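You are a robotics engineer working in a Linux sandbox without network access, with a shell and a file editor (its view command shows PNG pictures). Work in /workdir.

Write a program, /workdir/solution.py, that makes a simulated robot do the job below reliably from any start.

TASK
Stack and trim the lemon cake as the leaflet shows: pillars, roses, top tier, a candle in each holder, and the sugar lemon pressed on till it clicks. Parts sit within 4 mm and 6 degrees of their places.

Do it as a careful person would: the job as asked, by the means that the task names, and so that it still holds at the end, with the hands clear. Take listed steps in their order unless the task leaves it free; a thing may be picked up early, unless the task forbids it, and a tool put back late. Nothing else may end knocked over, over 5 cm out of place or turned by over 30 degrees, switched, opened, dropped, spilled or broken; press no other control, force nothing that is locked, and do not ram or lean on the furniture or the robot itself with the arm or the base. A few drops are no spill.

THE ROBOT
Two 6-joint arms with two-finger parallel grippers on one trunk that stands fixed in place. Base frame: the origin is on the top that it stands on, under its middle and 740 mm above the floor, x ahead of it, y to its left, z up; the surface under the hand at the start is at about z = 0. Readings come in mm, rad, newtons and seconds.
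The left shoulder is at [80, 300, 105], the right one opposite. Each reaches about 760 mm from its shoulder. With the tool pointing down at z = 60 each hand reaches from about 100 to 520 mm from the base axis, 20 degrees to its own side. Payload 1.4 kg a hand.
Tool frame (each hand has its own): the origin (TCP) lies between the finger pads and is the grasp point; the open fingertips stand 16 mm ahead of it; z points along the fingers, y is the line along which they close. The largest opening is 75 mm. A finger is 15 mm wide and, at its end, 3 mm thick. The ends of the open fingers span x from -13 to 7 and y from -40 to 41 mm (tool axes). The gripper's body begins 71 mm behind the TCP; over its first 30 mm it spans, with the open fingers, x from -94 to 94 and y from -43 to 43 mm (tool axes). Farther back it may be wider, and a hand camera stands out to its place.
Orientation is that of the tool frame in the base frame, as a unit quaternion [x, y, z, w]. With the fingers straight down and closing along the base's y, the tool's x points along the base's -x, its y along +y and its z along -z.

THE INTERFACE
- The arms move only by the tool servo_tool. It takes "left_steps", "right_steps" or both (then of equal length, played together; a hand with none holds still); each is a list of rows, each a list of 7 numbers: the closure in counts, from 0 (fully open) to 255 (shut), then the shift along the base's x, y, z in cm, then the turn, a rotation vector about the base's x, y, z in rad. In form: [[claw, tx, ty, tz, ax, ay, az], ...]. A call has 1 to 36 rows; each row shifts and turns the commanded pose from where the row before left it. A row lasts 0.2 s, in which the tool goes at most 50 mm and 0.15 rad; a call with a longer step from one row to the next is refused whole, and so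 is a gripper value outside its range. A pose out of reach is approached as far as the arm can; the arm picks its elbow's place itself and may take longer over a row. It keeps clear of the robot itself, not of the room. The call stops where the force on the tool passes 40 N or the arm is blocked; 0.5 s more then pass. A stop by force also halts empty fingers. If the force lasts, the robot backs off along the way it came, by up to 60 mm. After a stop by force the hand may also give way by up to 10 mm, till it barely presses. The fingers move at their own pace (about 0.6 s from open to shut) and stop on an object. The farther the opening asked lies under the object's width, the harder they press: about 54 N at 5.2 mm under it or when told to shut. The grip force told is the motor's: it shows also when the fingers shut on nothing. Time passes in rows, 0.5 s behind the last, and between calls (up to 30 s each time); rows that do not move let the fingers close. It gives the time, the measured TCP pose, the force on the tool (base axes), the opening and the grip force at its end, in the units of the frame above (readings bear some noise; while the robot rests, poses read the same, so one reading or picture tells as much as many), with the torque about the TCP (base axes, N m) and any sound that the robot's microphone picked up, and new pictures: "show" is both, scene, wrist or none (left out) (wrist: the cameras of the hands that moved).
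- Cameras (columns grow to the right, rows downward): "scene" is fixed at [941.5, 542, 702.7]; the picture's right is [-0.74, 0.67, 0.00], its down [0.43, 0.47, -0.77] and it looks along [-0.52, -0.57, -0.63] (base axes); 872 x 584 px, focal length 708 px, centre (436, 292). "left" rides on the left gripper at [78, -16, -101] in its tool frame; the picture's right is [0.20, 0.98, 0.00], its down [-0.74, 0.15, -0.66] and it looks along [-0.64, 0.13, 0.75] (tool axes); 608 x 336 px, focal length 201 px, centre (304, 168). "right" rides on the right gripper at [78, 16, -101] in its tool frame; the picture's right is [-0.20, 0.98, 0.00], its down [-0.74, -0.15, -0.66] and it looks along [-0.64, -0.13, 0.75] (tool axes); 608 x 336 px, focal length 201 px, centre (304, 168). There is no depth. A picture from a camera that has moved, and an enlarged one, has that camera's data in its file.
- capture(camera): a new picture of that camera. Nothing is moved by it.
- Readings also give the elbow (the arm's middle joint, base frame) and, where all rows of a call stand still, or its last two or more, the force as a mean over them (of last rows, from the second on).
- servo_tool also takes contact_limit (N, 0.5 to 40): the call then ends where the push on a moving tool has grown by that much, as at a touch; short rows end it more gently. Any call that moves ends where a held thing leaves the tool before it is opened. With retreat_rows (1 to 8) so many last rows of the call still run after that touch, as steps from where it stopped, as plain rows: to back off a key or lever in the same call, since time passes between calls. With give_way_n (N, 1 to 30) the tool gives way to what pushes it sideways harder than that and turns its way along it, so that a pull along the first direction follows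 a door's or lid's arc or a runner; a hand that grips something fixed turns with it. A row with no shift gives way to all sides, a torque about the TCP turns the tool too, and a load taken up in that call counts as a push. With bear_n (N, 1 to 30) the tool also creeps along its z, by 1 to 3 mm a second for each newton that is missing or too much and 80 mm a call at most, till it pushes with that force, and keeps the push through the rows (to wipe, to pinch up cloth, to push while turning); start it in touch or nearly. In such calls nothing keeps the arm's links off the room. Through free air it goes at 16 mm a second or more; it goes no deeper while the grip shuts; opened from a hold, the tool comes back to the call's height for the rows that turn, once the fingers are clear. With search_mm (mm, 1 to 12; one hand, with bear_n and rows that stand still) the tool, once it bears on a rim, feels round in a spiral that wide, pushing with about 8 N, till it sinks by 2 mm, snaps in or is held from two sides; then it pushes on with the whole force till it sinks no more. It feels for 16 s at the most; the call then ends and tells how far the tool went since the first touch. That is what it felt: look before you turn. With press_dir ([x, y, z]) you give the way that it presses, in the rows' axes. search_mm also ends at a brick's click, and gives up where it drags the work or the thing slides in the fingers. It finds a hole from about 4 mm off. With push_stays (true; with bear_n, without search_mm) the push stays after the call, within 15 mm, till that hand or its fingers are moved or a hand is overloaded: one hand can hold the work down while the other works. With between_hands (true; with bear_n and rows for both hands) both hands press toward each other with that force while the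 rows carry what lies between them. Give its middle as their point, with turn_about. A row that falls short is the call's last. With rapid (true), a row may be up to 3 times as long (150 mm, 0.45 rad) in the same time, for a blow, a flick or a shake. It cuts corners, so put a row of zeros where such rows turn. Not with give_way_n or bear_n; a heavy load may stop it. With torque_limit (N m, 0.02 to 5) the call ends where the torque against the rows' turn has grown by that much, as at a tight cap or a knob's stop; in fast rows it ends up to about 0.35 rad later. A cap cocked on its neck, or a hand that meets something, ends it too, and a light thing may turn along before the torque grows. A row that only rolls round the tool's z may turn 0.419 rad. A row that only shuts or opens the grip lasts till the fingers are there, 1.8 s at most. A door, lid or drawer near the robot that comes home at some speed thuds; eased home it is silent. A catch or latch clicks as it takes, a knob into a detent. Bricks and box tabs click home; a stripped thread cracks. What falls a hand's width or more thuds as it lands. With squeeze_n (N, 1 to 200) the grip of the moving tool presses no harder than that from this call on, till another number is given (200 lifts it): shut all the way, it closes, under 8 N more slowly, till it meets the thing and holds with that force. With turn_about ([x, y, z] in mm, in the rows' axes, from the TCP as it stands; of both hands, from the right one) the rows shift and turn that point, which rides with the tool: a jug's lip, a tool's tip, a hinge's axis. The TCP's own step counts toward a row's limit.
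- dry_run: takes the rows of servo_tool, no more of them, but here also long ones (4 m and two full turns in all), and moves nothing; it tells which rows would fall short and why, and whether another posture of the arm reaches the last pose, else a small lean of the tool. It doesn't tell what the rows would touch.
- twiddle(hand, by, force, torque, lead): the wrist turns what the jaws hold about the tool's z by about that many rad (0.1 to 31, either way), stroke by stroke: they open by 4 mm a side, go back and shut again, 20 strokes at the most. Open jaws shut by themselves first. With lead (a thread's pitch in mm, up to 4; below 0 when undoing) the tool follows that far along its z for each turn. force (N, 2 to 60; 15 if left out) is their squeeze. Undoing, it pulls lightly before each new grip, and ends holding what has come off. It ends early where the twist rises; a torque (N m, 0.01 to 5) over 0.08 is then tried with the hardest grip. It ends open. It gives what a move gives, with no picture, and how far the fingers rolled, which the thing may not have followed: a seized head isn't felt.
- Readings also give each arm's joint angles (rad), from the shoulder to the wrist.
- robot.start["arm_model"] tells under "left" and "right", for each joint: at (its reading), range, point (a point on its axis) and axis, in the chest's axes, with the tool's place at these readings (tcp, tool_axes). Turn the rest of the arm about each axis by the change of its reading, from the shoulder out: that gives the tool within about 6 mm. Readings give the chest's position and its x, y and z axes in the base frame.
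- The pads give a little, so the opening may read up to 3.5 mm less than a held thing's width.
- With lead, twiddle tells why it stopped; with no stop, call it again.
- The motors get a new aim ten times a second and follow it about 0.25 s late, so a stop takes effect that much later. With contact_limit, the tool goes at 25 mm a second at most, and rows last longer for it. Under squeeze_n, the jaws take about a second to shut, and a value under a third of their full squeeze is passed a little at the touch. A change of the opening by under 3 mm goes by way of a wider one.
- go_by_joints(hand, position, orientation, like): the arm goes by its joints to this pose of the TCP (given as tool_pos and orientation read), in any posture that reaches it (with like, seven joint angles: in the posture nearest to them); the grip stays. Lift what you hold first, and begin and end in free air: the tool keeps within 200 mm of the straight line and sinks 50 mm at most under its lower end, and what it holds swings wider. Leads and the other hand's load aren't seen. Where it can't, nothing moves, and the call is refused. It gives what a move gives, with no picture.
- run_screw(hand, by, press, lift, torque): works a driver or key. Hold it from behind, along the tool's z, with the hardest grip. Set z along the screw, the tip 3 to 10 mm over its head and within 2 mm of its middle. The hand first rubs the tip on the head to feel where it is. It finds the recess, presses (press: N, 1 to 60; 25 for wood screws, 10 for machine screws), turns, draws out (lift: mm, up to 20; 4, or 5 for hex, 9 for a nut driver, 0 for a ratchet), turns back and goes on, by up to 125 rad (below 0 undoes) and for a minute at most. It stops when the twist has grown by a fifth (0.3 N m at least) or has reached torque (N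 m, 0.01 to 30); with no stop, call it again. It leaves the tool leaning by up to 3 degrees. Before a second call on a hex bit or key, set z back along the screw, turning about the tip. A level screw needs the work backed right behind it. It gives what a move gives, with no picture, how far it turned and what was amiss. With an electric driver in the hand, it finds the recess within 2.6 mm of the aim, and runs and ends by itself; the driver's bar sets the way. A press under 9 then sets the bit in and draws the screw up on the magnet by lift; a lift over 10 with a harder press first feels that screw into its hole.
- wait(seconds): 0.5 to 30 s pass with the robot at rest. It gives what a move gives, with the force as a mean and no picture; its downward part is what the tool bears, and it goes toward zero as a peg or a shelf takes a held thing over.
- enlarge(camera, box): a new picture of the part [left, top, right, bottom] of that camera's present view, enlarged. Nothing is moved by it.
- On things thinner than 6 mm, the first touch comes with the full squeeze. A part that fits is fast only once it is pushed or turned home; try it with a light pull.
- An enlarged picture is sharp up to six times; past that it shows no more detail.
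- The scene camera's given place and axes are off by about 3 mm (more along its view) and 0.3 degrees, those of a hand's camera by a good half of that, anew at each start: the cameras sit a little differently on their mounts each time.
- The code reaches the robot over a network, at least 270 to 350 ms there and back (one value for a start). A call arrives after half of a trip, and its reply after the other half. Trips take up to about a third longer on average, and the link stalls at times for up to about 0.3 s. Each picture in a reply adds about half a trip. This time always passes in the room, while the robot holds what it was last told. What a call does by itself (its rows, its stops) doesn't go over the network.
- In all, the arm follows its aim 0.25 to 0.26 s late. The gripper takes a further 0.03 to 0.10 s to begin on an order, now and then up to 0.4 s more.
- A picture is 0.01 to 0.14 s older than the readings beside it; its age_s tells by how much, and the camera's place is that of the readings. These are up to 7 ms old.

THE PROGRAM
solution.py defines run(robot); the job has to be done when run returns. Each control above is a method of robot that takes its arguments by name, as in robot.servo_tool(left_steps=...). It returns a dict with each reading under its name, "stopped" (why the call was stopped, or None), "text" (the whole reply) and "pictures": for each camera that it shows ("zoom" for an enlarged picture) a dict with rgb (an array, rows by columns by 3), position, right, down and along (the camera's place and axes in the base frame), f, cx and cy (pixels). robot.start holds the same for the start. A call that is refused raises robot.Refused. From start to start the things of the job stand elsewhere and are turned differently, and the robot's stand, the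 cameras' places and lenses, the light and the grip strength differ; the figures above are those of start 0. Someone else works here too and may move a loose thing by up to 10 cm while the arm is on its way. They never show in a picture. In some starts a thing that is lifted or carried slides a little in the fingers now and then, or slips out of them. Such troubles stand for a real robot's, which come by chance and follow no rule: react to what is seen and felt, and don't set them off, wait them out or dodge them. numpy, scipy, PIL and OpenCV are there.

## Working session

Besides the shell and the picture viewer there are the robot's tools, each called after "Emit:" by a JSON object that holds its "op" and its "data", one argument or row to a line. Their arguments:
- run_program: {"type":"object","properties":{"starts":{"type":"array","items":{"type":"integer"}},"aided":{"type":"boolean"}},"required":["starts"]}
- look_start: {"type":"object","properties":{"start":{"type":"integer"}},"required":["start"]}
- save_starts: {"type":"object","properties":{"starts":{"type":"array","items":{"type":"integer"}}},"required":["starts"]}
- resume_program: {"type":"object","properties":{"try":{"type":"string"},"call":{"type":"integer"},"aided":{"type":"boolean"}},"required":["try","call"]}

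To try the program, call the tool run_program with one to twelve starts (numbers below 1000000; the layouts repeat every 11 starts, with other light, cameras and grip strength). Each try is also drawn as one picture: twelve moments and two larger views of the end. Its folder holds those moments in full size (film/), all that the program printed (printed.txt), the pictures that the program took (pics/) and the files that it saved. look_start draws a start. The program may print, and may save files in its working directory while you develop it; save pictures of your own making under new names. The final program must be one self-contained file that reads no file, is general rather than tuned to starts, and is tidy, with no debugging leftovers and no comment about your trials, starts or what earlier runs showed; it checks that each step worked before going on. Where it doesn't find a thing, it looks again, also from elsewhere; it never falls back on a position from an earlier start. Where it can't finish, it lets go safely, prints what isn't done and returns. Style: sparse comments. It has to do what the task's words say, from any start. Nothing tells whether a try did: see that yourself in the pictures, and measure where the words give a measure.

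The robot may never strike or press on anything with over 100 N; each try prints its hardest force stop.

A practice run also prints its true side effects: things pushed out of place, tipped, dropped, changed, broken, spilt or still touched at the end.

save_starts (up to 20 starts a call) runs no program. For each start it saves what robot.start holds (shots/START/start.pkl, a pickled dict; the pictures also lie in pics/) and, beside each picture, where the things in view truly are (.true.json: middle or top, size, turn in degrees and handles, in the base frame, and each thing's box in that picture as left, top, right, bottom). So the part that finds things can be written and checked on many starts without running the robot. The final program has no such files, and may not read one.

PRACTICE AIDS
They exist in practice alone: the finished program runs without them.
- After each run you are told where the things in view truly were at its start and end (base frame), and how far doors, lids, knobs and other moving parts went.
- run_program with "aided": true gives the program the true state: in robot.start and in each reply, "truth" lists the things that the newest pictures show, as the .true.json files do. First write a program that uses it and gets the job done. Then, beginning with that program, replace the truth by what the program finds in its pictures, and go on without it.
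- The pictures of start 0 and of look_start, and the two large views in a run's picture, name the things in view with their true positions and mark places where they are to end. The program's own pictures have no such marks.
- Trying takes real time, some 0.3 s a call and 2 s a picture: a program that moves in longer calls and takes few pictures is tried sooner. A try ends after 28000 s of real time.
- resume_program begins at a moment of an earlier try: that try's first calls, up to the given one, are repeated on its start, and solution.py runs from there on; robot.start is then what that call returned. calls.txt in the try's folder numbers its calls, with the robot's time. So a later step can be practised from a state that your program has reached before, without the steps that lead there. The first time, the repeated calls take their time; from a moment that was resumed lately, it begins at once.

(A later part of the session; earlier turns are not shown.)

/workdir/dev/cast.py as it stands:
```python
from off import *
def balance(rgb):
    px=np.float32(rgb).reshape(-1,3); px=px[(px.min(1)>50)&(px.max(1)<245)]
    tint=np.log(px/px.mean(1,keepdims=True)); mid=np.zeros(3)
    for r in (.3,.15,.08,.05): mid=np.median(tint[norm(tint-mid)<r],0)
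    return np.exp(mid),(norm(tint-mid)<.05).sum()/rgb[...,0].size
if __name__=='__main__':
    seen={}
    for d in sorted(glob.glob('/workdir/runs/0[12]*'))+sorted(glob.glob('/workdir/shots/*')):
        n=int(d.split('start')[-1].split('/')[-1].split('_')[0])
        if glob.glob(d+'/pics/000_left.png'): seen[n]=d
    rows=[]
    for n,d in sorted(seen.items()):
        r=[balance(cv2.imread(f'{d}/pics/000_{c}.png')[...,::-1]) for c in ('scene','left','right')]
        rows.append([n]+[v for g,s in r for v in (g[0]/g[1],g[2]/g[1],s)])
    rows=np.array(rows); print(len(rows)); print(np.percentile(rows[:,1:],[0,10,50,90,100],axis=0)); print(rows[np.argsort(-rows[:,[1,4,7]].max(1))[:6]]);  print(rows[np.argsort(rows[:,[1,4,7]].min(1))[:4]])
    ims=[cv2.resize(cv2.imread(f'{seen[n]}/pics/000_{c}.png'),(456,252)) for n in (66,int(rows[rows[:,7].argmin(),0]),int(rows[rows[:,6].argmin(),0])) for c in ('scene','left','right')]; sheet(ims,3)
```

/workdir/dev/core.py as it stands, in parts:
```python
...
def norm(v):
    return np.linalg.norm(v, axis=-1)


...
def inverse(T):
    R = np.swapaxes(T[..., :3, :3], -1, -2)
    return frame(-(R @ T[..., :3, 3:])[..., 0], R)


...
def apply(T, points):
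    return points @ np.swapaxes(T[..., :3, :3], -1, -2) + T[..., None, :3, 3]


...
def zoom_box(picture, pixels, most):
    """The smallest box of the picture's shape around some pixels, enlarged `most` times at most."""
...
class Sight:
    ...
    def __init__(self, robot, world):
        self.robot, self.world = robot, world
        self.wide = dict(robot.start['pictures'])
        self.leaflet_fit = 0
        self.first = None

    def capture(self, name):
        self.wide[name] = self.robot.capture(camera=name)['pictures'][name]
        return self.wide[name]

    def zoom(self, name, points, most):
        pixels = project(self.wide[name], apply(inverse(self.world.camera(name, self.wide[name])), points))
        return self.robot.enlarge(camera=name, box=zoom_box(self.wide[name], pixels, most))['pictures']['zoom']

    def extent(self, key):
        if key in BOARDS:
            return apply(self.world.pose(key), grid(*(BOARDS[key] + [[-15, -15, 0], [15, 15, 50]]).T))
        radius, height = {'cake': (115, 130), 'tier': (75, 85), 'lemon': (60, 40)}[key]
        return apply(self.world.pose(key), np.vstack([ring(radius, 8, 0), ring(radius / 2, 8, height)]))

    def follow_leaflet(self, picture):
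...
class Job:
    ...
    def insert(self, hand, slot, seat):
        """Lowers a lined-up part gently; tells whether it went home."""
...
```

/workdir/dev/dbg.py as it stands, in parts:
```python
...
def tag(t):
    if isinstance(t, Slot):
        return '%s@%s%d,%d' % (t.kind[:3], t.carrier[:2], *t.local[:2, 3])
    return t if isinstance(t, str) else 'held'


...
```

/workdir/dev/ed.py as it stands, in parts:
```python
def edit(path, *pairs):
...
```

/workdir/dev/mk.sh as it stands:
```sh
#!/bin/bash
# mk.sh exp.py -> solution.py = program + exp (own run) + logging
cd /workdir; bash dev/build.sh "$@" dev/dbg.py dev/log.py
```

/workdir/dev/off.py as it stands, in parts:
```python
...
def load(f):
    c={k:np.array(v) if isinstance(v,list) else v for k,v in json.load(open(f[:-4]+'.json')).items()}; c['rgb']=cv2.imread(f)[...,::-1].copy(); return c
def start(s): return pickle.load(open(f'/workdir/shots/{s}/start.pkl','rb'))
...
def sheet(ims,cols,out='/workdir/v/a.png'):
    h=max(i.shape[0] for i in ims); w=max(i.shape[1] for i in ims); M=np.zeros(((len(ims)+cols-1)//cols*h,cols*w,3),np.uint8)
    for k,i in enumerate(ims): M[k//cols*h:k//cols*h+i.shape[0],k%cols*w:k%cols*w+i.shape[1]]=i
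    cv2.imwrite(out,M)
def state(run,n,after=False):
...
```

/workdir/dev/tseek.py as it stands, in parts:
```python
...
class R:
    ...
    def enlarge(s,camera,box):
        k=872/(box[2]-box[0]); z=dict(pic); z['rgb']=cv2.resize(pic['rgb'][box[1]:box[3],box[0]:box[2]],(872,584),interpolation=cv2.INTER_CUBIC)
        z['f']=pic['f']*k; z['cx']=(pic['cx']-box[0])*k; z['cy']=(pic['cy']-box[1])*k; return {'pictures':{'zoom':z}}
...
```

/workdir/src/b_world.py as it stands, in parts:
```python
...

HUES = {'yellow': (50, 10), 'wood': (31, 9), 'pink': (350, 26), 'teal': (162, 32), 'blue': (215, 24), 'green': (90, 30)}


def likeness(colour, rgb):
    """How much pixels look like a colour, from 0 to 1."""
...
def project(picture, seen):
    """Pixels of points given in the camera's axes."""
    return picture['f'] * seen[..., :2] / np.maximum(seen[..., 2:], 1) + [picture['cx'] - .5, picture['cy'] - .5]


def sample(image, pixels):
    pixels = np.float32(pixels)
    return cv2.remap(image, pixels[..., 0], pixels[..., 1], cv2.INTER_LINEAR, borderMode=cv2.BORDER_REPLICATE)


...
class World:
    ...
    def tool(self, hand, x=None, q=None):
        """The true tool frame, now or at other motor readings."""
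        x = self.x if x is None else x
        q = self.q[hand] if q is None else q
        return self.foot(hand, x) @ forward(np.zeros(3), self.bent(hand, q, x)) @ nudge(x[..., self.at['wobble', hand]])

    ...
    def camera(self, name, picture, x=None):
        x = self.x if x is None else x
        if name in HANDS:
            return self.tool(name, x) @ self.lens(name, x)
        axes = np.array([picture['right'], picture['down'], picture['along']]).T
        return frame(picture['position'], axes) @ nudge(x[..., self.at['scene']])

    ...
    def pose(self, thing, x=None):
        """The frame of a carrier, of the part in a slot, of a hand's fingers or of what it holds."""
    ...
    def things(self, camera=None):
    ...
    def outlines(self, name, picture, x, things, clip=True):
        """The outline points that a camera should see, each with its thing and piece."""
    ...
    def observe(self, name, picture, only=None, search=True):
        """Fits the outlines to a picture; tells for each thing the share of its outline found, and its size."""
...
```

View /workdir/v/a.png

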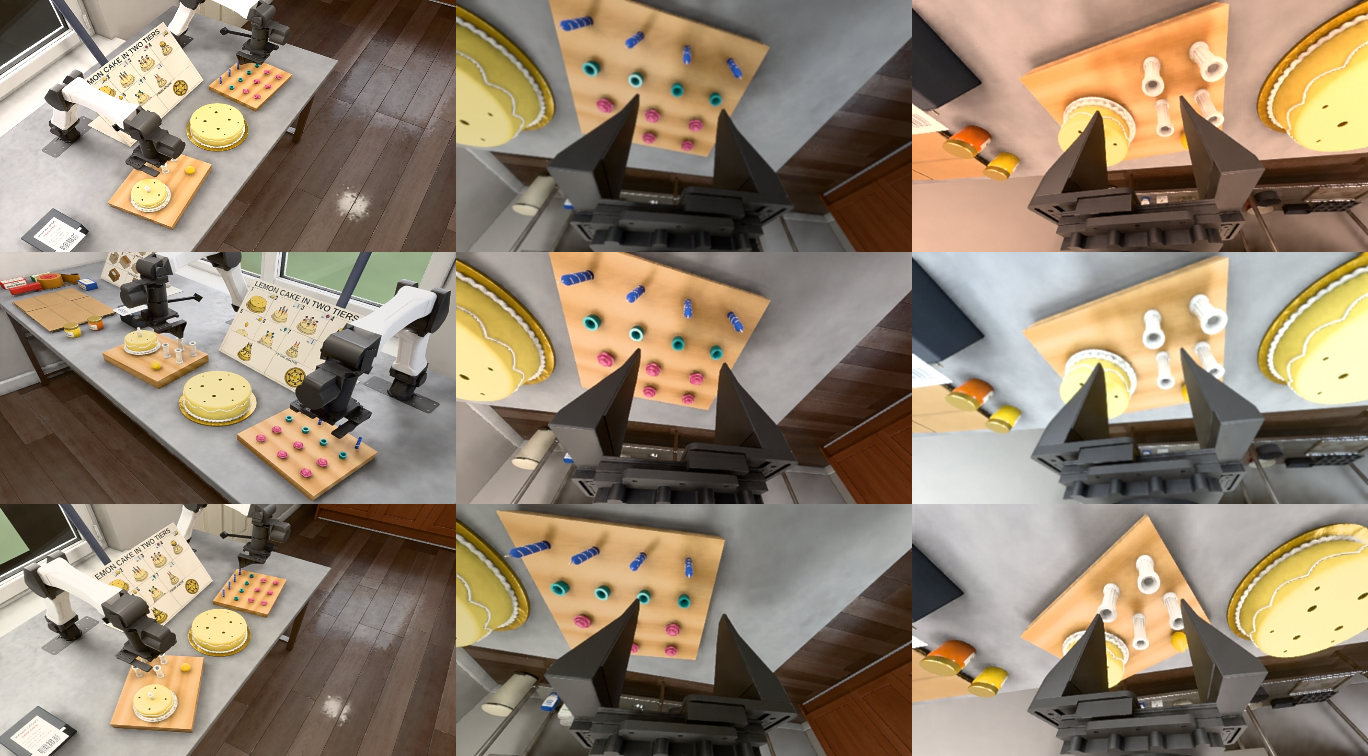

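```bash
cd /workdir/dev; cat > hues.py <<'EOF'
from cast import *
import collections,random
out=collections.defaultdict(list); random.seed(0)
for d in sorted(glob.glob('/workdir/runs/027*')+glob.glob('/workdir/runs/020*')):
    run=d.split('/')[-1]
    gains={c:balance(cv2.imread(f'{d}/pics/000_{c}.png')[...,::-1])[0] for c in ('scene','left','right')}
    N=len(glob.glob(d+'/s*.pkl')); acc=collections.defaultdict(list)
    for n in list(range(1,N,5))+list(range(N-40,N-20)):
        w,name,pic,_=state(run,n,True); things=w.things(name); L=w.outlines(name,pic,w.x,things)
        if L is None: continue
        rgb=sample(cv2.GaussianBlur(np.float32(pic['rgb']),(0,0),.8),(L['pixels']-3*L['normals'])[None])[0]
        big=L['size']*pic['f']/L['seen'][:,2]>5
        for c,t,p in zip(L['colours'][big],L['thing'][big],rgb[big]):
            th=things[t][0]; k=th.kind if isinstance(th,Slot) else w.held[th[1]][0] if isinstance(th,tuple) else th
            if c!='dark': acc[name,('lemon' if k=='lemon' else c)].append(p)
    for (name,c),p in acc.items():
        if len(p)<30: continue
        r=[]
        for g in (1,gains[name]):
            q=np.array(p)/g; hsv=cv2.cvtColor(np.float32(q)[None]/255,cv2.COLOR_RGB2HSV)[0]; col='yellow' if c=='lemon' else c
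            mid=HUES.get(col,(0,0))[0]; h=(hsv[:,0]-mid+180)%360-180+mid
            r+=[*np.percentile(hsv[:,1] if c=='white' else h,[25,50,75]),np.mean(likeness(col,q)>.3)]
        out[c].append((run+name,r))
pickle.dump(dict(out),open('/tmp/hues.pkl','wb'))
for c,v in out.items():
    R=np.array([r for _,r in v]); print(c,len(v)); print(np.percentile(R,[0,10,50,90,100],axis=0)); print([(v[k][0],round(R[k,7],2)) for k in np.argsort(R[:,7])[:3]])
EOF
python hues.py; python - <<'EOF'
from cast import *
for d in sorted(glob.glob('/workdir/runs/0[12]*')+glob.glob('/workdir/shots/*')):
    f=glob.glob(d+'/pics/000_right.png')
    if f:
        g,s=balance(cv2.imread(f[0])[...,::-1])
        if g[2]/g[1]<.86: print(d,g,s); im=cv2.imread(f[0]); sheet([im,np.uint8(np.clip(im/g[::-1],0,255))],2)
EOF
```

```text
yellow 66
[[34.73 36.24 38.5   0.2  46.52 47.49 48.    0.56]
 [42.77 44.   44.76  0.9  47.25 47.7  48.35  0.8 ]
 [46.11 47.05 47.86  0.94 48.12 48.88 49.74  0.93]
 [48.68 49.64 52.54  0.96 49.35 51.2  56.34  0.97]
 [52.62 55.37 59.77  0.99 51.63 58.37 63.13  0.98]]
[('027_start71right', np.float64(0.56)), ('027_start72right', np.float64(0.65)), ('027_start71left', np.float64(0.67))]
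wood 66
[[25.72 26.21 27.34  0.79 26.74 32.11 33.16  0.64]
 [29.93 30.97 32.24  0.89 31.9  33.03 33.93  0.87]
 [31.85 32.93 34.78  0.98 32.6  33.63 35.96  0.97]
 [33.36 34.4  36.47  0.99 33.43 35.03 37.24  0.99]
 [35.35 36.15 38.19  1.   34.2  37.04 39.67  1.  ]]
[('020_start56right', np.float64(0.64)), ('027_start71right', np.float64(0.72)), ('020_start60right', np.float64(0.74))]
white 66
[[0.05 0.1  0.16 0.46 0.03 0.09 0.15 0.85]
 [0.09 0.17 0.23 0.85 0.07 0.15 0.22 0.92]
 [0.15 0.22 0.29 0.94 0.1  0.18 0.25 0.96]
 [0.21 0.28 0.35 0.98 0.15 0.2  0.28 0.98]
 [0.37 0.41 0.47 0.99 0.17 0.24 0.33 0.99]]
[('020_start56left', np.float64(0.85)), ('020_start56scene', np.float64(0.86)), ('020_start59left', np.float64(0.89))]
green 66
[[-13.91 -13.26 -12.5    0.   -19.41 -18.7  -18.17   0.  ]
 [ -2.38  21.71  36.57   0.01  -3.94  21.76  37.09   0.01]
 [ 25.55  43.52  70.02   0.34  26.57  46.04  71.88   0.37]
 [ 55.68  73.83  83.18   0.73  56.98  75.19  83.53   0.73]
 [ 65.25  78.53  87.88   0.87  65.33  78.58  87.92   0.88]]
[('020_start57right', np.float64(0.0)), ('020_start59scene', np.float64(0.0)), ('027_start76scene', np.float64(0.0))]
pink 66
[[341.19 344.51 346.69   0.82 338.66 339.86 341.05   0.82]
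 [343.56 346.24 351.14   0.91 342.91 345.92 350.38   0.91]
 [346.89 350.76 358.54   0.95 344.08 348.06 356.45   0.95]
 [349.62 353.52 363.76   0.99 345.38 350.74 362.78   0.99]
 [355.49 357.35 370.79   1.   347.09 354.26 369.99   1.  ]]
[('020_start59left', np.float64(0.82)), ('020_start56right', np.float64(0.82)), ('020_start65left', np.float64(0.88))]
teal 64
[[117.18 151.71 162.82   0.58 121.32 156.35 175.59   0.69]
 [142.59 159.84 172.17   0.76 148.34 167.39 177.49   0.8 ]
 [155.93 167.81 176.06   0.87 157.47 170.19 178.88   0.88]
 [162.17 172.42 180.53   0.92 163.11 174.13 181.06   0.92]
 [172.38 176.35 182.53   1.   174.13 178.64 183.65   1.  ]]
[('027_start76scene', np.float64(0.69)), ('020_start55right', np.float64(0.7)), ('020_start57right', np.float64(0.7))]
lemon 66
[[36.15 37.7  39.13  0.18 41.96 43.74 45.34  0.82]
 [41.33 42.88 44.27  0.85 42.96 45.36 46.98  0.9 ]
 [43.62 45.25 46.57  0.98 44.92 46.26 47.84  0.99]
 [45.27 46.64 48.01  1.   46.25 47.28 49.13  1.  ]
 [47.29 48.68 50.05  1.   47.66 49.14 51.02  1.  ]]
[('020_start61right', np.float64(0.82)), ('027_start68right', np.float64(0.83)), ('027_start67right', np.float64(0.85))]
blue 61
[[215.72 217.37 218.58   0.69 216.51 218.3  219.14   0.9 ]
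 [216.49 218.18 219.37   0.9  217.24 218.64 219.85   0.92]
 [217.43 218.85 220.64   0.94 217.79 219.19 220.81   0.95]
 [218.44 219.95 222.49   0.98 218.72 220.14 221.97   0.99]
 [219.66 221.46 253.05   0.99 219.81 221.02 223.01   1.  ]]
[('027_start67right', np.float64(0.9)), ('020_start55right', np.float64(0.9)), ('020_start63left', np.float64(0.92))]
/workdir/runs/016_start22 [1.09 1.05 0.85] 0.4705073229949875
```

View /workdir/v/a.png

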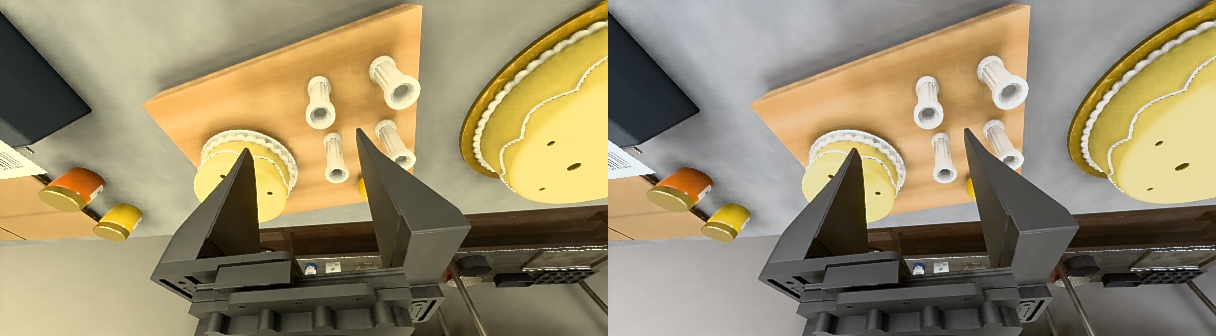

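```bash
cd /workdir/dev; cat > hues2.py <<'EOF'
from cast import *
import collections,os
if not os.path.exists('/tmp/px.pkl'):
  data=[]
  for d in sorted(glob.glob('/workdir/runs/027*')+glob.glob('/workdir/runs/020*')):
    run=d.split('/')[-1]
    gains={c:balance(cv2.imread(f'{d}/pics/000_{c}.png')[...,::-1])[0] for c in ('scene','left','right')}
    N=len(glob.glob(d+'/s*.pkl')); acc=collections.defaultdict(list)
    for n in list(range(1,N,7))+list(range(N-40,N-20)):
        w,name,pic,_=state(run,n,True); things=w.things(name); L=w.outlines(name,pic,w.x,things)
        if L is None: continue
        rgb=sample(cv2.GaussianBlur(np.float32(pic['rgb']),(0,0),.8),(L['pixels']-3*L['normals'])[None])[0]
        big=L['size']*pic['f']/L['seen'][:,2]>5
        for c,t,p in zip(L['colours'][big],L['thing'][big],rgb[big]):
            th=things[t][0]; k=th.kind if isinstance(th,Slot) else w.held[th[1]][0] if isinstance(th,tuple) else th
            if c!='dark': acc[name,('lemon' if k=='lemon' else c)].append(p)
    data+=[(run+name,c,np.array(p),gains[name]) for (name,c),p in acc.items() if len(p)>=30]
  pickle.dump(data,open('/tmp/px.pkl','wb'))
data=pickle.load(open('/tmp/px.pkl','rb'))
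def curve(p,g,knee):
    if knee is None: return p
    if knee==255: return p/g
    return np.stack([np.interp(p[:,k],[0,knee*min(g[k],1),255],[0,knee*min(g[k],1)/g[k],255]) for k in range(3)],1)
for c in ('yellow','lemon','wood','white'):
    print(c)
    for knee in (None,255,240,220,190):
        R=[]
        for n,cc,p,g in data:
            if cc!=c: continue
            q=curve(p,g,knee); hsv=cv2.cvtColor(np.float32(q)[None]/255,cv2.COLOR_RGB2HSV)[0]
            R.append([*np.percentile(hsv[:,1]*100 if c=='white' else hsv[:,0],[20,80]),100*np.mean(likeness('yellow' if c=='lemon' else c,q)>.3)])
        R=np.array(R); print('  ',knee,np.percentile(R[:,0],[0,5,50]).round(1),np.percentile(R[:,1],[50,95,100]).round(1),np.percentile(R[:,2],[0,10,50]).round())
EOF
python hues2.py
```

```text
yellow
   None [35.1 40.5 46. ] [48.2 53.6 59.9] [29. 90. 94.]
   255 [43.9 46.9 47.9] [49.9 60.4 63.3] [55. 82. 93.]
   240 [37.  42.8 47. ] [49.3 52.9 59.9] [60. 90. 94.]
   220 [36.  41.7 46.3] [48.9 53.  59.9] [54. 90. 94.]
   190 [35.1 40.8 46.1] [48.5 53.2 59.9] [29. 90. 94.]
lemon
   None [36.2 39.6 42.8] [46.8 49.4 50.3] [23. 82. 98.]
   255 [41.  41.8 44.4] [48.1 50.  51.1] [80. 88. 99.]
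   240 [41.  41.6 44.1] [47.9 48.8 49.4] [80. 88. 99.]
   220 [40.5 41.6 43.8] [47.7 48.7 49.4] [80. 88. 99.]
   190 [40.  41.2 43.5] [47.6 48.8 49.7] [80. 88. 99.]
wood
   None [25.7 28.7 31.6] [35.3 37.9 38.5] [79. 91. 98.]
   255 [24.5 31.5 32.4] [36.6 38.2 40.8] [59. 88. 97.]
   240 [21.1 28.2 32. ] [36.2 37.9 38.4] [58. 91. 97.]
   220 [20.  27.7 31.7] [36.2 37.9 38.4] [58. 91. 97.]
   190 [22.1 27.5 31.2] [36.2 38.  38.4] [62. 91. 97.]
white
   None [ 4.1  6.5 13.4] [30.2 38.6 48.1] [46. 86. 94.]
   255 [2.6 5.3 8.3] [26.7 31.3 38.4] [82. 92. 95.]
   240 [1.1 5.3 8.4] [26.7 31.3 40.7] [80. 92. 95.]
   220 [3.4 5.3 9.3] [26.8 31.5 40.7] [80. 92. 95.]
   190 [ 4.9  6.3 10.4] [27.2 31.9 40.9] [80. 92. 95.]
```

```bash
cd /workdir/dev; python - <<'EOF'
from cast import *
ims=[]
for run,c in (('020_start56','right'),('027_start66','right'),('027_start71','right')):
    d='/workdir/runs/'+run; im=cv2.imread(f'{d}/pics/000_{c}.png'); print(run,balance(im[...,::-1])); row=[im]
    N=len(glob.glob(d+'/s*.pkl')); G=[]
    for n in range(1,N,3):
        W,name,pic,k,_,_=pickle.load(open(f'{d}/s{n:03d}.pkl','rb'))
        if name==c:
            im=cv2.imread(f'{d}/i{k:03d}.png'); g,s=balance(im[...,::-1])
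            if s>.12: G.append(g); row.append(im)
    print(np.percentile(G,[0,25,50,75,100],axis=0).T); ims+=[row[0],row[1],row[len(row)//3]]
sheet(ims,3)
EOF
```

```text
020_start56 (array([1.05, 1.01, 0.93], dtype=float32), np.float64(0.4190358709273183))
[[1.04 1.07 1.07 1.08 1.12]
 [1.01 1.01 1.01 1.01 1.02]
 [0.86 0.91 0.92 0.92 0.95]]
027_start66 (array([1.19, 0.97, 0.84], dtype=float32), np.float64(0.4463453555764411))
[[1.18 1.19 1.2  1.23 1.26]
 [0.96 0.97 0.97 0.97 0.97]
 [0.77 0.81 0.83 0.84 0.85]]
027_start71 (array([1.02, 1.  , 0.98], dtype=float32), np.float64(0.47404644423558895))
[[1.   1.02 1.03 1.05 1.07]
 [1.   1.   1.   1.   1.01]
 [0.92 0.95 0.97 0.98 1.  ]]
```

View /workdir/v/a.png

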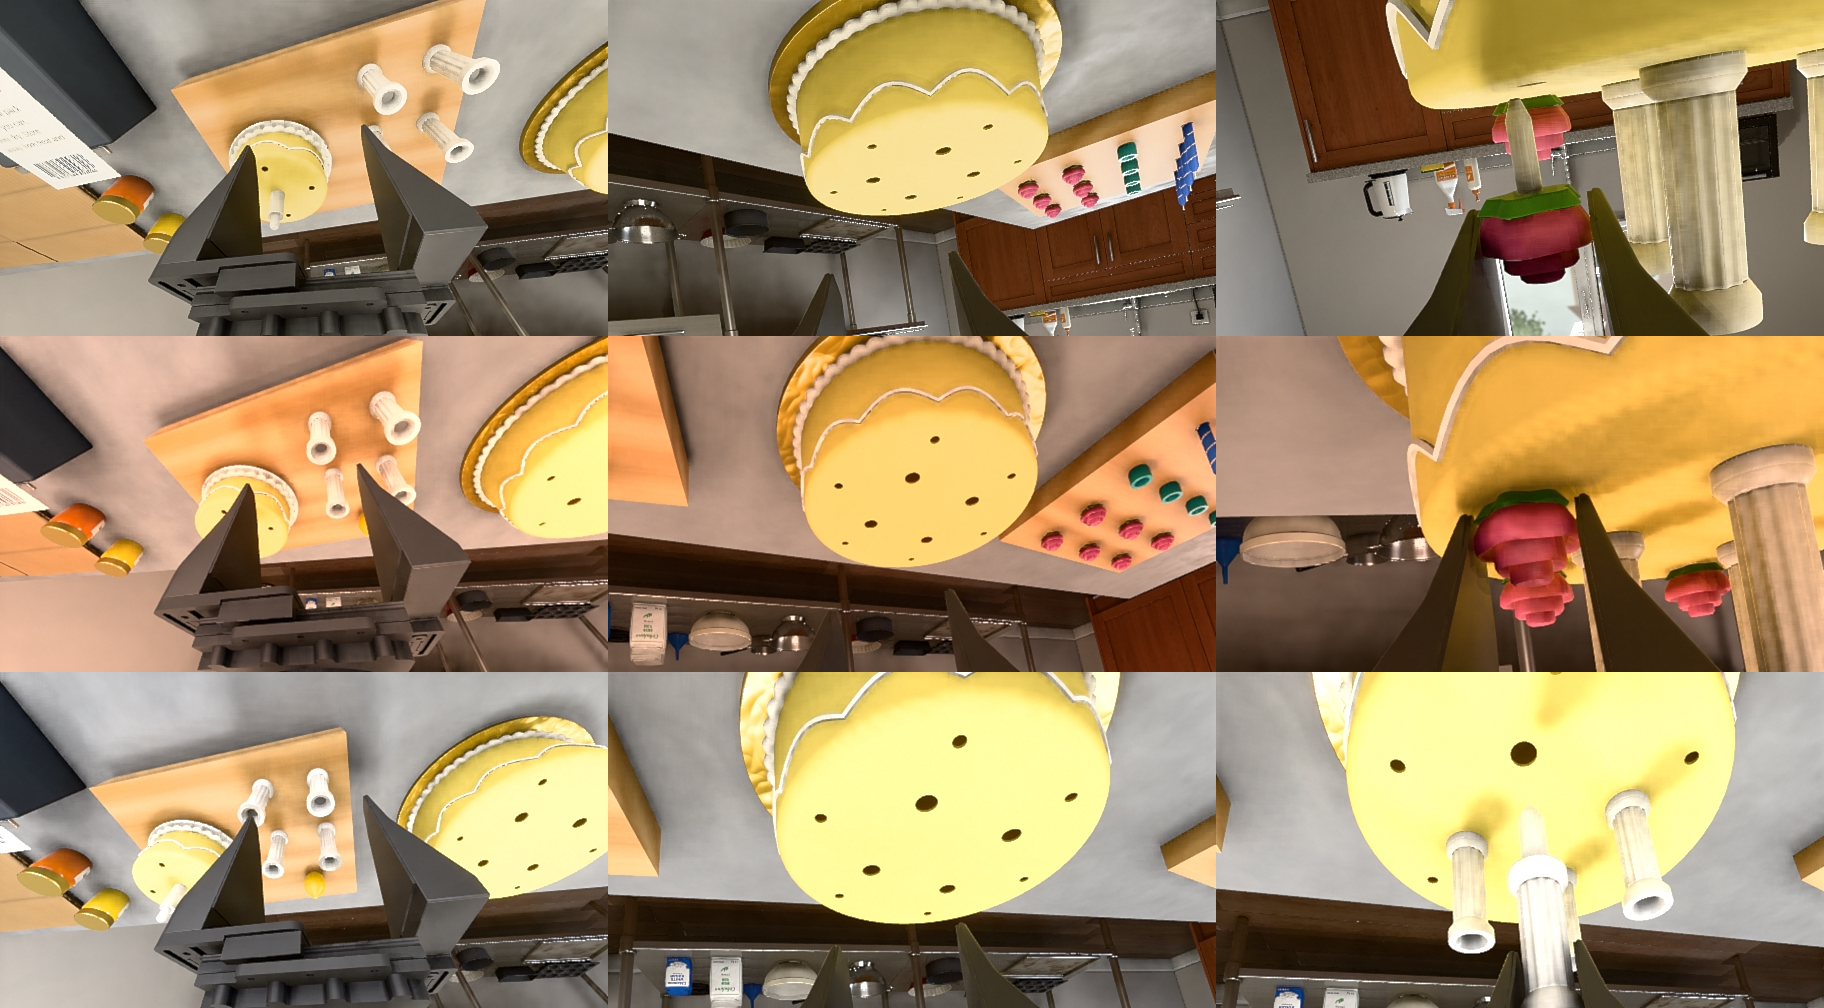

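```bash
cd /workdir; cat > /tmp/e7.py <<'EOF'
import sys; sys.path.insert(0,'dev')
from ed import edit
edit('src/b_world.py',
("HUES = {'yellow': (50, 10), 'wood': (31, 9), 'pink': (350, 26), 'teal': (162, 32), 'blue': (215, 24), 'green': (90, 30)}\n",
'''HUES = {'yellow': (53, 13), 'wood': (32, 9), 'pink': (350, 26), 'teal': (164, 32), 'blue': (217, 24), 'green': (90, 30)}


def white_balance(rgb):
    """The gains that take a camera's colour cast out of the commonest near-grey in its picture."""
    pixels = np.float32(rgb).reshape(-1, 3)
    pixels = pixels[(pixels.min(1) > 50) & (pixels.max(1) < 245)]
    tints, cast = np.log(pixels / pixels.mean(1, keepdims=True)), np.zeros(3)
    for radius in (.4, .25, .15, .08, .05):
        near = tints[norm(tints - cast) < radius]
        cast = np.median(near, 0) if len(near) > 1000 else cast
    return np.exp(cast.max() - cast)
'''))
edit('src/f_sight.py',
(("        self.wide = dict(robot","    def extent("),'''        self.wide = dict(robot.start['pictures'])
        self.gains = {name: white_balance(picture['rgb']) for name, picture in self.wide.items()}
        self.leaflet_fit = 0
        self.first = None

    def balanced(self, name, picture):
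        return dict(picture, rgb=np.uint8(np.minimum(picture['rgb'] * self.gains[name] + .5, 255)))

    def capture(self, name):
        self.wide[name] = self.balanced(name, self.robot.capture(camera=name)['pictures'][name])
        return self.wide[name]

    def zoom(self, name, points, most):
        wide = self.wide[name]
        box = zoom_box(wide, project(wide, apply(inverse(self.world.camera(name, wide)), points)), most)
        return self.balanced(name, self.robot.enlarge(camera=name, box=box)['pictures']['zoom'])

'''))
EOF
python /tmp/e7.py; bash dev/mk.sh; cd dev; cat > twb.py <<'EOF'
from off import *
import core,copy,collections
OLD={'yellow': (50, 10), 'wood': (31, 9), 'pink': (350, 26), 'teal': (162, 32), 'blue': (215, 24), 'green': (90, 30)}; NEW=dict(HUES)
for run in sys.argv[1:]:
    d='/workdir/runs/'+run
    gains={c:white_balance(cv2.imread(f'{d}/pics/000_{c}.png')[...,::-1]) for c in ('scene','left','right')}
    N=len(glob.glob(d+'/s*.pkl')); R=collections.defaultdict(list)
    for n in list(range(8,min(N,470),5))+[427,441,232]:
        if n>N: continue
        r=[]
        for H,bal in ((OLD,0),(NEW,1)):
            core.HUES.update(H); w,name,pic,a=state(run,n)
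            if bal: pic['rgb']=np.uint8(np.minimum(pic['rgb']*gains[name]+.5,255))
            seen=w.observe(name,pic,search=name!='scene'); r.append((seen,w))
        for t in r[0][0]:
            k=t.kind if isinstance(t,Slot) else 'held' if isinstance(t,tuple) else t
            t2=next((u for u in r[1][0] if tag(u)==tag(t)),None)
            if t2 is not None and r[0][0][t][1]>20: R[name[0]+':'+k].append((r[0][0][t][0],r[1][0][t2][0]))
        if name!='scene': R['shift'].append((norm((r[0][1].tool(name)-r[1][1].tool(name))[:3,3]-(r[0][1].pose('cake')-r[1][1].pose('cake'))[:3,3]),0))
    print(run,'shift',np.percentile(np.array(R.pop('shift'))[:,0],[50,90,100]),' '.join('%s %d>%d'%(k,*(100*np.percentile(v,20,axis=0))) for k,v in sorted(R.items()) if len(v)>2))
EOF
python twb.py 027_start66 027_start71 027_start67 & python twb.py 027_start72 027_start84 020_start57; wait
```

```text
027_start72 shift [0.01 0.06 0.28] l:block 99>99 l:cake 97>97 l:candle 96>96 l:held 90>90 l:holder 82>84 l:left 70>70 l:lemon 99>100 l:pillar 91>90 l:rose 76>75 l:tier 94>94 l:tray 97>97 r:block 63>69 r:cake 97>97 r:candle 94>100 r:held 84>83 r:holder 85>92 r:pillar 95>95 r:right 75>75 r:rose 64>64 r:tier 87>85 r:tray 93>92 s:block 98>96 s:cake 90>90 s:candle 97>97 s:holder 71>71 s:lemon 97>97 s:pillar 97>97 s:rose 77>77 s:tier 91>91 s:tray 89>89
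027_start84 shift [0.03 0.11 0.55] l:block 60>59 l:cake 95>97 l:candle 92>97 l:held 89>90 l:holder 90>91 l:left 70>70 l:pillar 90>93 l:rose 77>83 l:tier 94>94 l:tray 91>90 r:block 99>82 r:cake 94>97 r:candle 95>99 r:held 86>91 r:holder 77>82 r:lemon 84>100 r:pillar 91>95 r:right 66>67 r:rose 65>65 r:tier 93>95 r:tray 96>95 s:block 100>100 s:cake 97>97 s:candle 92>97 s:holder 72>77 s:lemon 100>100 s:pillar 95>95 s:rose 77>77 s:tier 98>98 s:tray 90>90
020_start57 shift [0.03 0.08 0.36] l:block 97>96 l:cake 97>99 l:candle 88>93 l:held 87>88 l:holder 77>77 l:left 58>58 l:lemon 93>93 l:pillar 86>88 l:rose 74>71 l:tier 94>94 l:tray 97>97 r:block 78>75 r:cake 98>98 r:candle 87>92 r:held 59>65 r:holder 64>85 r:lemon 82>94 r:pillar 87>90 r:right 65>67 r:rose 67>66 r:tier 82>90 r:tray 87>70 s:block 98>99 s:cake 86>87 s:candle 100>97 s:holder 77>80 s:lemon 97>97 s:pillar 96>96 s:rose 76>76 s:tier 87>87 s:tray 98>98
027_start66 shift [0.01 0.15 0.61] l:block 96>96 l:cake 96>96 l:candle 92>92 l:held 90>90 l:holder 79>79 l:left 71>71 l:lemon 99>99 l:pillar 90>93 l:rose 79>79 l:tier 92>93 l:tray 97>97 r:block 99>93 r:cake 48>98 r:held 79>88 r:holder 88>100 r:lemon 55>100 r:pillar 88>93 r:right 78>80 r:rose 65>63 r:tier 48>75 r:tray 97>90 s:block 97>98 s:cake 96>97 s:candle 95>97 s:holder 65>65 s:lemon 100>100 s:pillar 96>96 s:rose 78>78 s:tier 96>96 s:tray 91>90
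027_start71 shift [0.02 0.08 0.28] l:block 97>96 l:cake 95>95 l:candle 93>95 l:held 89>91 l:holder 74>75 l:left 70>71 l:lemon 88>93 l:pillar 85>90 l:rose 60>60 l:tier 92>91 l:tray 94>93 r:block 93>89 r:cake 97>97 r:candle 95>95 r:held 87>88 r:holder 90>90 r:pillar 91>91 r:right 74>74 r:rose 66>66 r:tier 95>94 s:block 89>88 s:cake 87>88 s:candle 100>100 s:holder 94>94 s:lemon 95>95 s:pillar 93>94 s:rose 72>72 s:tier 85>85 s:tray 97>97
027_start67 shift [0.01 0.05 0.11] l:cake 97>97 l:candle 93>95 l:held 87>87 l:holder 80>79 l:left 71>71 l:pillar 92>92 l:rose 82>83 l:tier 97>97 l:tray 93>91 r:cake 83>83 r:candle 93>93 r:held 66>68 r:holder 82>79 r:pillar 94>94 r:right 69>69 r:rose 62>63 r:tier 97>97 r:tray 49>51 s:block 98>98 s:cake 92>93 s:candle 98>97 s:held 98>98 s:holder 82>82 s:lemon 100>100 s:pillar 97>97 s:rose 77>77 s:tier 87>87 s:tray 97>97
```

```bash
cd /workdir; sed -i "s/'wood': (32, 9)/'wood': (30, 11)/" src/b_world.py; bash dev/mk.sh; sed -n '/ROUTE tier/,/ROUTE holder/p' runs/027_start84/log.txt | grep -v " obs \|leaflet \[\|travel\|INSPECT" | cut -c1-130 | head -50; python - <<'EOF'
import glob,collections,numpy as np
R=collections.defaultdict(list)
for d in sorted(glob.glob('/workdir/runs/027*')+glob.glob('/workdir/runs/020*')):
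    if d[-2:] in('56','59','66'): continue
    kind=None
    for l in open(d+'/log.txt'):
        w=l.split()
        if len(w)<3: continue
        if w[2]=='ROUTE': kind=w[3]+' pick'
        if w[2]=='place': kind=kind.split()[0]+' place'
        if w[2]=='look' and float(w[5])>=25: R[kind].append((float(w[4]),float(w[5]),d[-2:],w[0]))
for k,v in R.items(): print(k,len(v),np.percentile([x[0] for x in v],[1,5,50]).round(2),sorted(v)[:4])
EOF
```

```text
 434   761 ROUTE tier right 0.26 45.00 tie@bl-132,-40 tie@ca0,0
 436   770 check cake 0.87/283 tray 0.70/160 block 1.00/64 tier 1.00/78 lemon 1.00/21
 437   770 look right 0.98 156.00 0.00 0 0.98 156.00
 439   774 look right 0.97 164.00 0.00 0 0.97 164.00
 441   777 at grasp [-0.42  0.15  0.  ]
 443   778 look right 0.96 136.00 0.00 0 0.96 136.00
 443   778 grasped 13.10 [-0.77 -0.16  5.94] -0.00
 447   786 place 0.03
 449   792 check cake 0.83/192 tray 0.70/147 block 1.00/83 lemon 1.00/21
 450   792 look right 0.46 35.00 0.94 142.00 0.00 0
 450   792 look right 0.43 35.00 0.94 142.00 0.00 0
 450   792 look right 0.48 31.00 0.94 142.00 0.00 0
 450   792 TROUBLE the place of the tier is not seen where it should be
 453   802 check cake 0.87/283 tray 0.71/160 block 1.00/83 lemon 1.00/21
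 458   808 check cake 0.87/285 tray 0.70/160 block 0.95/65 lemon 1.00/21
 459   808 bearings right block [ 1. 56.]
 461   814 check cake 0.87/285 tray 0.69/160 block 1.00/83 lemon 1.00/21
 462   814 bearings right cake [0.33 9.  ]
 464   818 check cake 0.87/285 tray 0.70/160 block 1.00/83 lemon 1.00/21
 465   818 bearings right cake [0.29 7.  ]
 467   821 check cake 0.87/285 tray 0.70/160 block 1.00/83 lemon 1.00/21
 468   821 bearings right cake [0.29 7.  ]
 468   821 place 0.03
 470   826 check cake 0.85/195 tray 0.72/140 block 1.00/83 lemon 1.00/21
 471   826 look right 0.75 60.00 0.95 142.00 0.00 0
 471   826 grip 0.95 142.00 0.94 142.00 0.05
 473   830 look right 0.78 45.00 0.92 140.00 0.00 0
 473   830 grip 0.92 140.00 0.92 140.00 0.05
 474   830 ACROSS 0.99 140.00 [-1.14 -0.56  0.33  0.  ]
 478   836 look right 0.76 46.00 0.87 142.00 0.00 0
 478   836 grip 0.87 142.00 0.87 142.00 0.21
 478   836 hover [0.15 0.54 1.28]
 479   839 entered [ 0.96 -1.19 -1.68] [ 0.9  0.  -2.1]
 480   840 seated 0 [-0.07  0.22 -0.73] [-0.2 -0.7  0.8]
 481   840 look right 0.97 29.00 0.88 144.00 0.00 0
 481   840 grip 0.88 144.00 0.86 144.00 0.14
 481   840 home -0.23
 486   852 ROUTE holder left 9.69 55.00 hol@tr82,78 hol@ti0,34
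pillar pick 249 [0.82 0.87 0.95] [(0.79, 134.0, '72', '114'), (0.79, 193.0, '72', '30'), (0.82, 216.0, '55', '62'), (0.83, 146.0, '68', '97')]
pillar place 398 [0.88 0.94 0.98] [(0.83, 140.0, '57', '45'), (0.84, 135.0, '68', '48'), (0.84, 185.0, '67', '78'), (0.88, 186.0, '69', '130')]
rose pick 462 [0.82 0.87 0.95] [(0.77, 177.0, '60', '439'), (0.77, 475.0, '57', '207'), (0.78, 188.0, '76', '273'), (0.81, 540.0, '75', '138')]
rose place 732 [0.82 0.88 0.95] [(0.36, 132.0, '60', '266'), (0.41, 66.0, '60', '256'), (0.44, 141.0, '60', '270'), (0.59, 178.0, '71', '262')]
tier pick 57 [0.65 0.67 0.97] [(0.64, 120.0, '76', '310'), (0.66, 88.0, '57', '350'), (0.66, 125.0, '58', '373'), (0.67, 78.0, '67', '391')]
tier place 63 [0.45 0.53 0.84] [(0.43, 35.0, '84', '450'), (0.46, 35.0, '84', '450'), (0.48, 31.0, '84', '450'), (0.52, 25.0, '69', '509')]
holder pick 267 [0.83 0.86 0.96] [(0.79, 175.0, '71', '559'), (0.79, 231.0, '60', '665'), (0.82, 244.0, '63', '436'), (0.84, 165.0, '60', '508')]
holder place 409 [0.78 0.85 0.96] [(0.72, 119.0, '60', '526'), (0.77, 101.0, '84', '541'), (0.77, 123.0, '71', '508'), (0.77, 141.0, '63', '450')]
candle pick 255 [0.85 0.88 0.97] [(0.75, 255.0, '71', '689'), (0.84, 331.0, '84', '666'), (0.85, 339.0, '63', '572'), (0.85, 343.0, '74', '621')]
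candle place 376 [0.86 0.87 0.94] [(0.85, 183.0, '57', '500'), (0.86, 163.0, '69', '712'), (0.86, 165.0, '69', '708'), (0.86, 177.0, '71', '700')]
lemon pick 57 [0.63 0.74 0.93] [(0.61, 36.0, '84', '831'), (0.64, 39.0, '61', '634'), (0.72, 43.0, '84', '828'), (0.75, 36.0, '69', '813')]
lemon place 91 [0.87 0.89 0.93] [(0.87, 238.0, '61', '653'), (0.87, 257.0, '60', '891'), (0.87, 262.0, '70', '807'), (0.88, 237.0, '57', '634')]
```

```bash
cd /workdir; awk '$1>=236 && $1<=284' runs/020_start60/log.txt | grep -v "leaflet \[\|travel\|INSPECT\|check cake\| grip " | cut -c1-110; awk '$1>=252 && $1<=272' runs/020_start60/moves.txt | cut -c1-190
```

```text
 236   379   obs 121 left 1.7
 236   379 look left 0.88 213.00 0.93 84.00 0.00 0
 236   379   obs 122 left 1.9
 236   379 home 0.31
 239   384 ROUTE rose right 16.00 70.00 ros@ca35,60 ros@ca35,-60
 242   396   obs 123 scene 3.2
 243   396   obs 124 right 2.2
 243   396 look right 0.94 413.00 0.00 0 1.00 86.00
 245   400   obs 125 right 1.3
 245   400 look right 0.97 392.00 0.00 0 1.00 103.00
 249   406 at grasp [ 0.44  0.04 -0.2 ]
 251   407   obs 126 right 2.0
 251   407 look right 0.94 220.00 0.00 0 0.86 74.00
 251   407 grasped 21.60 [-1.42  0.55  7.87] 0.00
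 253   412 place 10.74
 255   420   obs 127 scene 9.2
 256   420   obs 128 right 3.3
 256   420 look right 0.41 66.00 0.95 99.00 0.00 0
 256   420   obs 129 right 3.5
 256   420 look right 0.94 64.00 0.95 99.00 0.00 0
 256   420   obs 130 right 3.7
 258   424   obs 131 right 2.6
 258   424 look right 0.98 161.00 0.73 127.00 0.00 0
 258   424   obs 132 right 3.2
 262   428   obs 133 right 2.6
 262   428 look right 0.96 129.00 0.84 101.00 0.00 0
 262   428   obs 134 right 2.7
 262   428 hover [-0.75  0.8  -3.79]
 266   432   obs 135 right 1.0
 266   432 look right 0.36 132.00 0.79 109.00 0.00 0
 266   432   obs 136 right 1.6
 266   432 look right 0.97 115.00 0.89 97.00 0.00 0
 266   432   obs 137 right 1.7
 266   432 hover [ 0.02  1.2  -4.86]
 270   436   obs 138 right 2.5
 270   436 look right 0.44 141.00 0.76 119.00 0.00 0
 270   436   obs 139 right 1.4
 270   436 look right 0.99 147.00 0.74 126.00 0.00 0
 270   436   obs 140 right 2.4
 270   436 hover [-0.54 -0.88  2.46]
 274   440   obs 141 right 2.2
 274   440 look right 0.96 124.00 0.81 105.00 0.00 0
 274   440   obs 142 right 2.2
 274   440 hover [ 1.29  0.04 -2.37]
 275   442 entered [-0.65 -0.07  0.87] [-2.4  0.9 -1.1]
 276   444 seated 0 [-0.51  0.18 -0.44] [2.5 0.  0.9]
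 277   444   obs 143 right 1.1
 277   444 look right 1.00 44.00 0.00 0 0.00 0
 277   444   obs 144 right 1.1
 277   444   obs 145 right 1.1
 277   444 home -0.28
 280   450 ROUTE rose left 6.51 45.00 ros@tr70,-25 ros@ca35,60
 283   467   obs 146 scene 2.1
 284   467   obs 147 left 1.5
 284   467 look left 0.95 301.00 0.00 0 0.90 84.00
252 r L0.7 | want 0.4 -0.6 24.2 | miss -0.3 -0.6 -1.6 | dq -2 -43 -51 93 0 -1 | eq -1 1 4 -2 3 -2 | sag -0 4 -6 7 0 3 | F 0 0 -1
253 r L0.7 | want -20.5 6.0 24.4 | miss 0.2 0.1 0.6 | dq 54 -52 -57 178 -35 78 | eq -1 0 -3 4 1 -1 | sag 1 4 -9 8 -2 4 | F 1 -1 0
254 r L0.7 | want 144.8 -43.5 40.9 | miss 1.2 -1.0 -5.8 | dq -837 741 -1264 954 2504 -2086 | eq -1 60 -100 96 -5 -33 | sag 1 4 -7 5 -3 5 | F 4 -0 0
257 r L0.5 | want 6.6 -9.4 -58.3 | miss -0.6 1.0 -2.7 | dq 10 27 64 5 -186 -125 | eq 1 -7 27 -27 5 23 | sag 2 -38 63 -62 1 28 | F 0 1 -0
259 r L0.4 | want 2.1 -4.0 -4.1 | miss -0.3 0.8 4.0 | dq -9 9 0 9 5 -39 | eq 2 -15 13 -11 -1 -1 | sag 1 -35 50 -49 -1 16 | F -5 1 -1
260 r L0.4 | want -0.1 0.0 -4.2 | miss 0.6 0.7 4.5 | dq -0 13 -8 7 1 3 | eq 1 -9 1 -6 -1 1 | sag 1 -29 45 -44 -0 16 | F -0 0 -0
261 r L0.4 | want -0.7 -0.5 -4.5 | miss -0.5 1.3 -3.2 | dq -1 9 0 6 1 -1 | eq 3 -10 32 -33 -1 22 | sag 0 -25 44 -42 0 16 | F 5 -0 0
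263 r L0.4 | want 1.0 -2.4 3.6 | miss 0.4 0.2 4.0 | dq -5 15 -42 43 4 -30 | eq 0 -14 12 -16 -0 13 | sag -1 -21 32 -29 0 7 | F -2 -1 -1
264 r L0.4 | want -0.9 0.9 -4.1 | miss -0.7 0.0 1.2 | dq 2 12 -7 12 0 -11 | eq 1 -6 5 1 -1 -7 | sag -1 -16 27 -22 1 2 | F -1 0 -0
265 r L0.4 | want 0.3 0.6 -1.3 | miss 1.3 -0.3 -2.3 | dq 1 5 -3 -3 1 8 | eq -1 3 2 -11 -1 10 | sag -1 -13 25 -23 1 5 | F 5 -0 1
267 r L0.4 | want 0.3 -2.6 4.7 | miss -0.7 -0.0 4.1 | dq -5 13 -44 46 3 -23 | eq 0 -21 24 -16 -1 2 | sag -1 -15 24 -18 2 1 | F 2 1 1
268 r L0.4 | want 0.2 1.0 -4.4 | miss 0.3 -0.8 1.1 | dq 2 18 -17 11 1 -0 | eq -2 -15 26 -22 1 8 | sag -1 -6 14 -12 2 -0 | F -5 2 -0
269 r L0.4 | want -0.4 1.0 -1.2 | miss -0.3 -0.2 0.0 | dq 2 14 -23 20 -1 -7 | eq -0 -7 14 -9 -1 1 | sag -0 -0 4 -3 2 -3 | F -2 -0 -0
271 r L0.4 | want 0.7 -0.1 -2.4 | miss 0.1 0.9 3.7 | dq -2 -13 42 -41 9 13 | eq 2 14 -42 34 1 -11 | sag -0 3 -2 1 2 -4 | F 5 -0 1
272 r L0.4 | want -0.1 -0.8 -3.8 | miss 0.5 0.2 -0.1 | dq -1 -14 43 -35 -1 12 | eq 0 19 -36 30 1 -14 | sag -1 -3 15 -13 2 1 | F 5 1 -0
```

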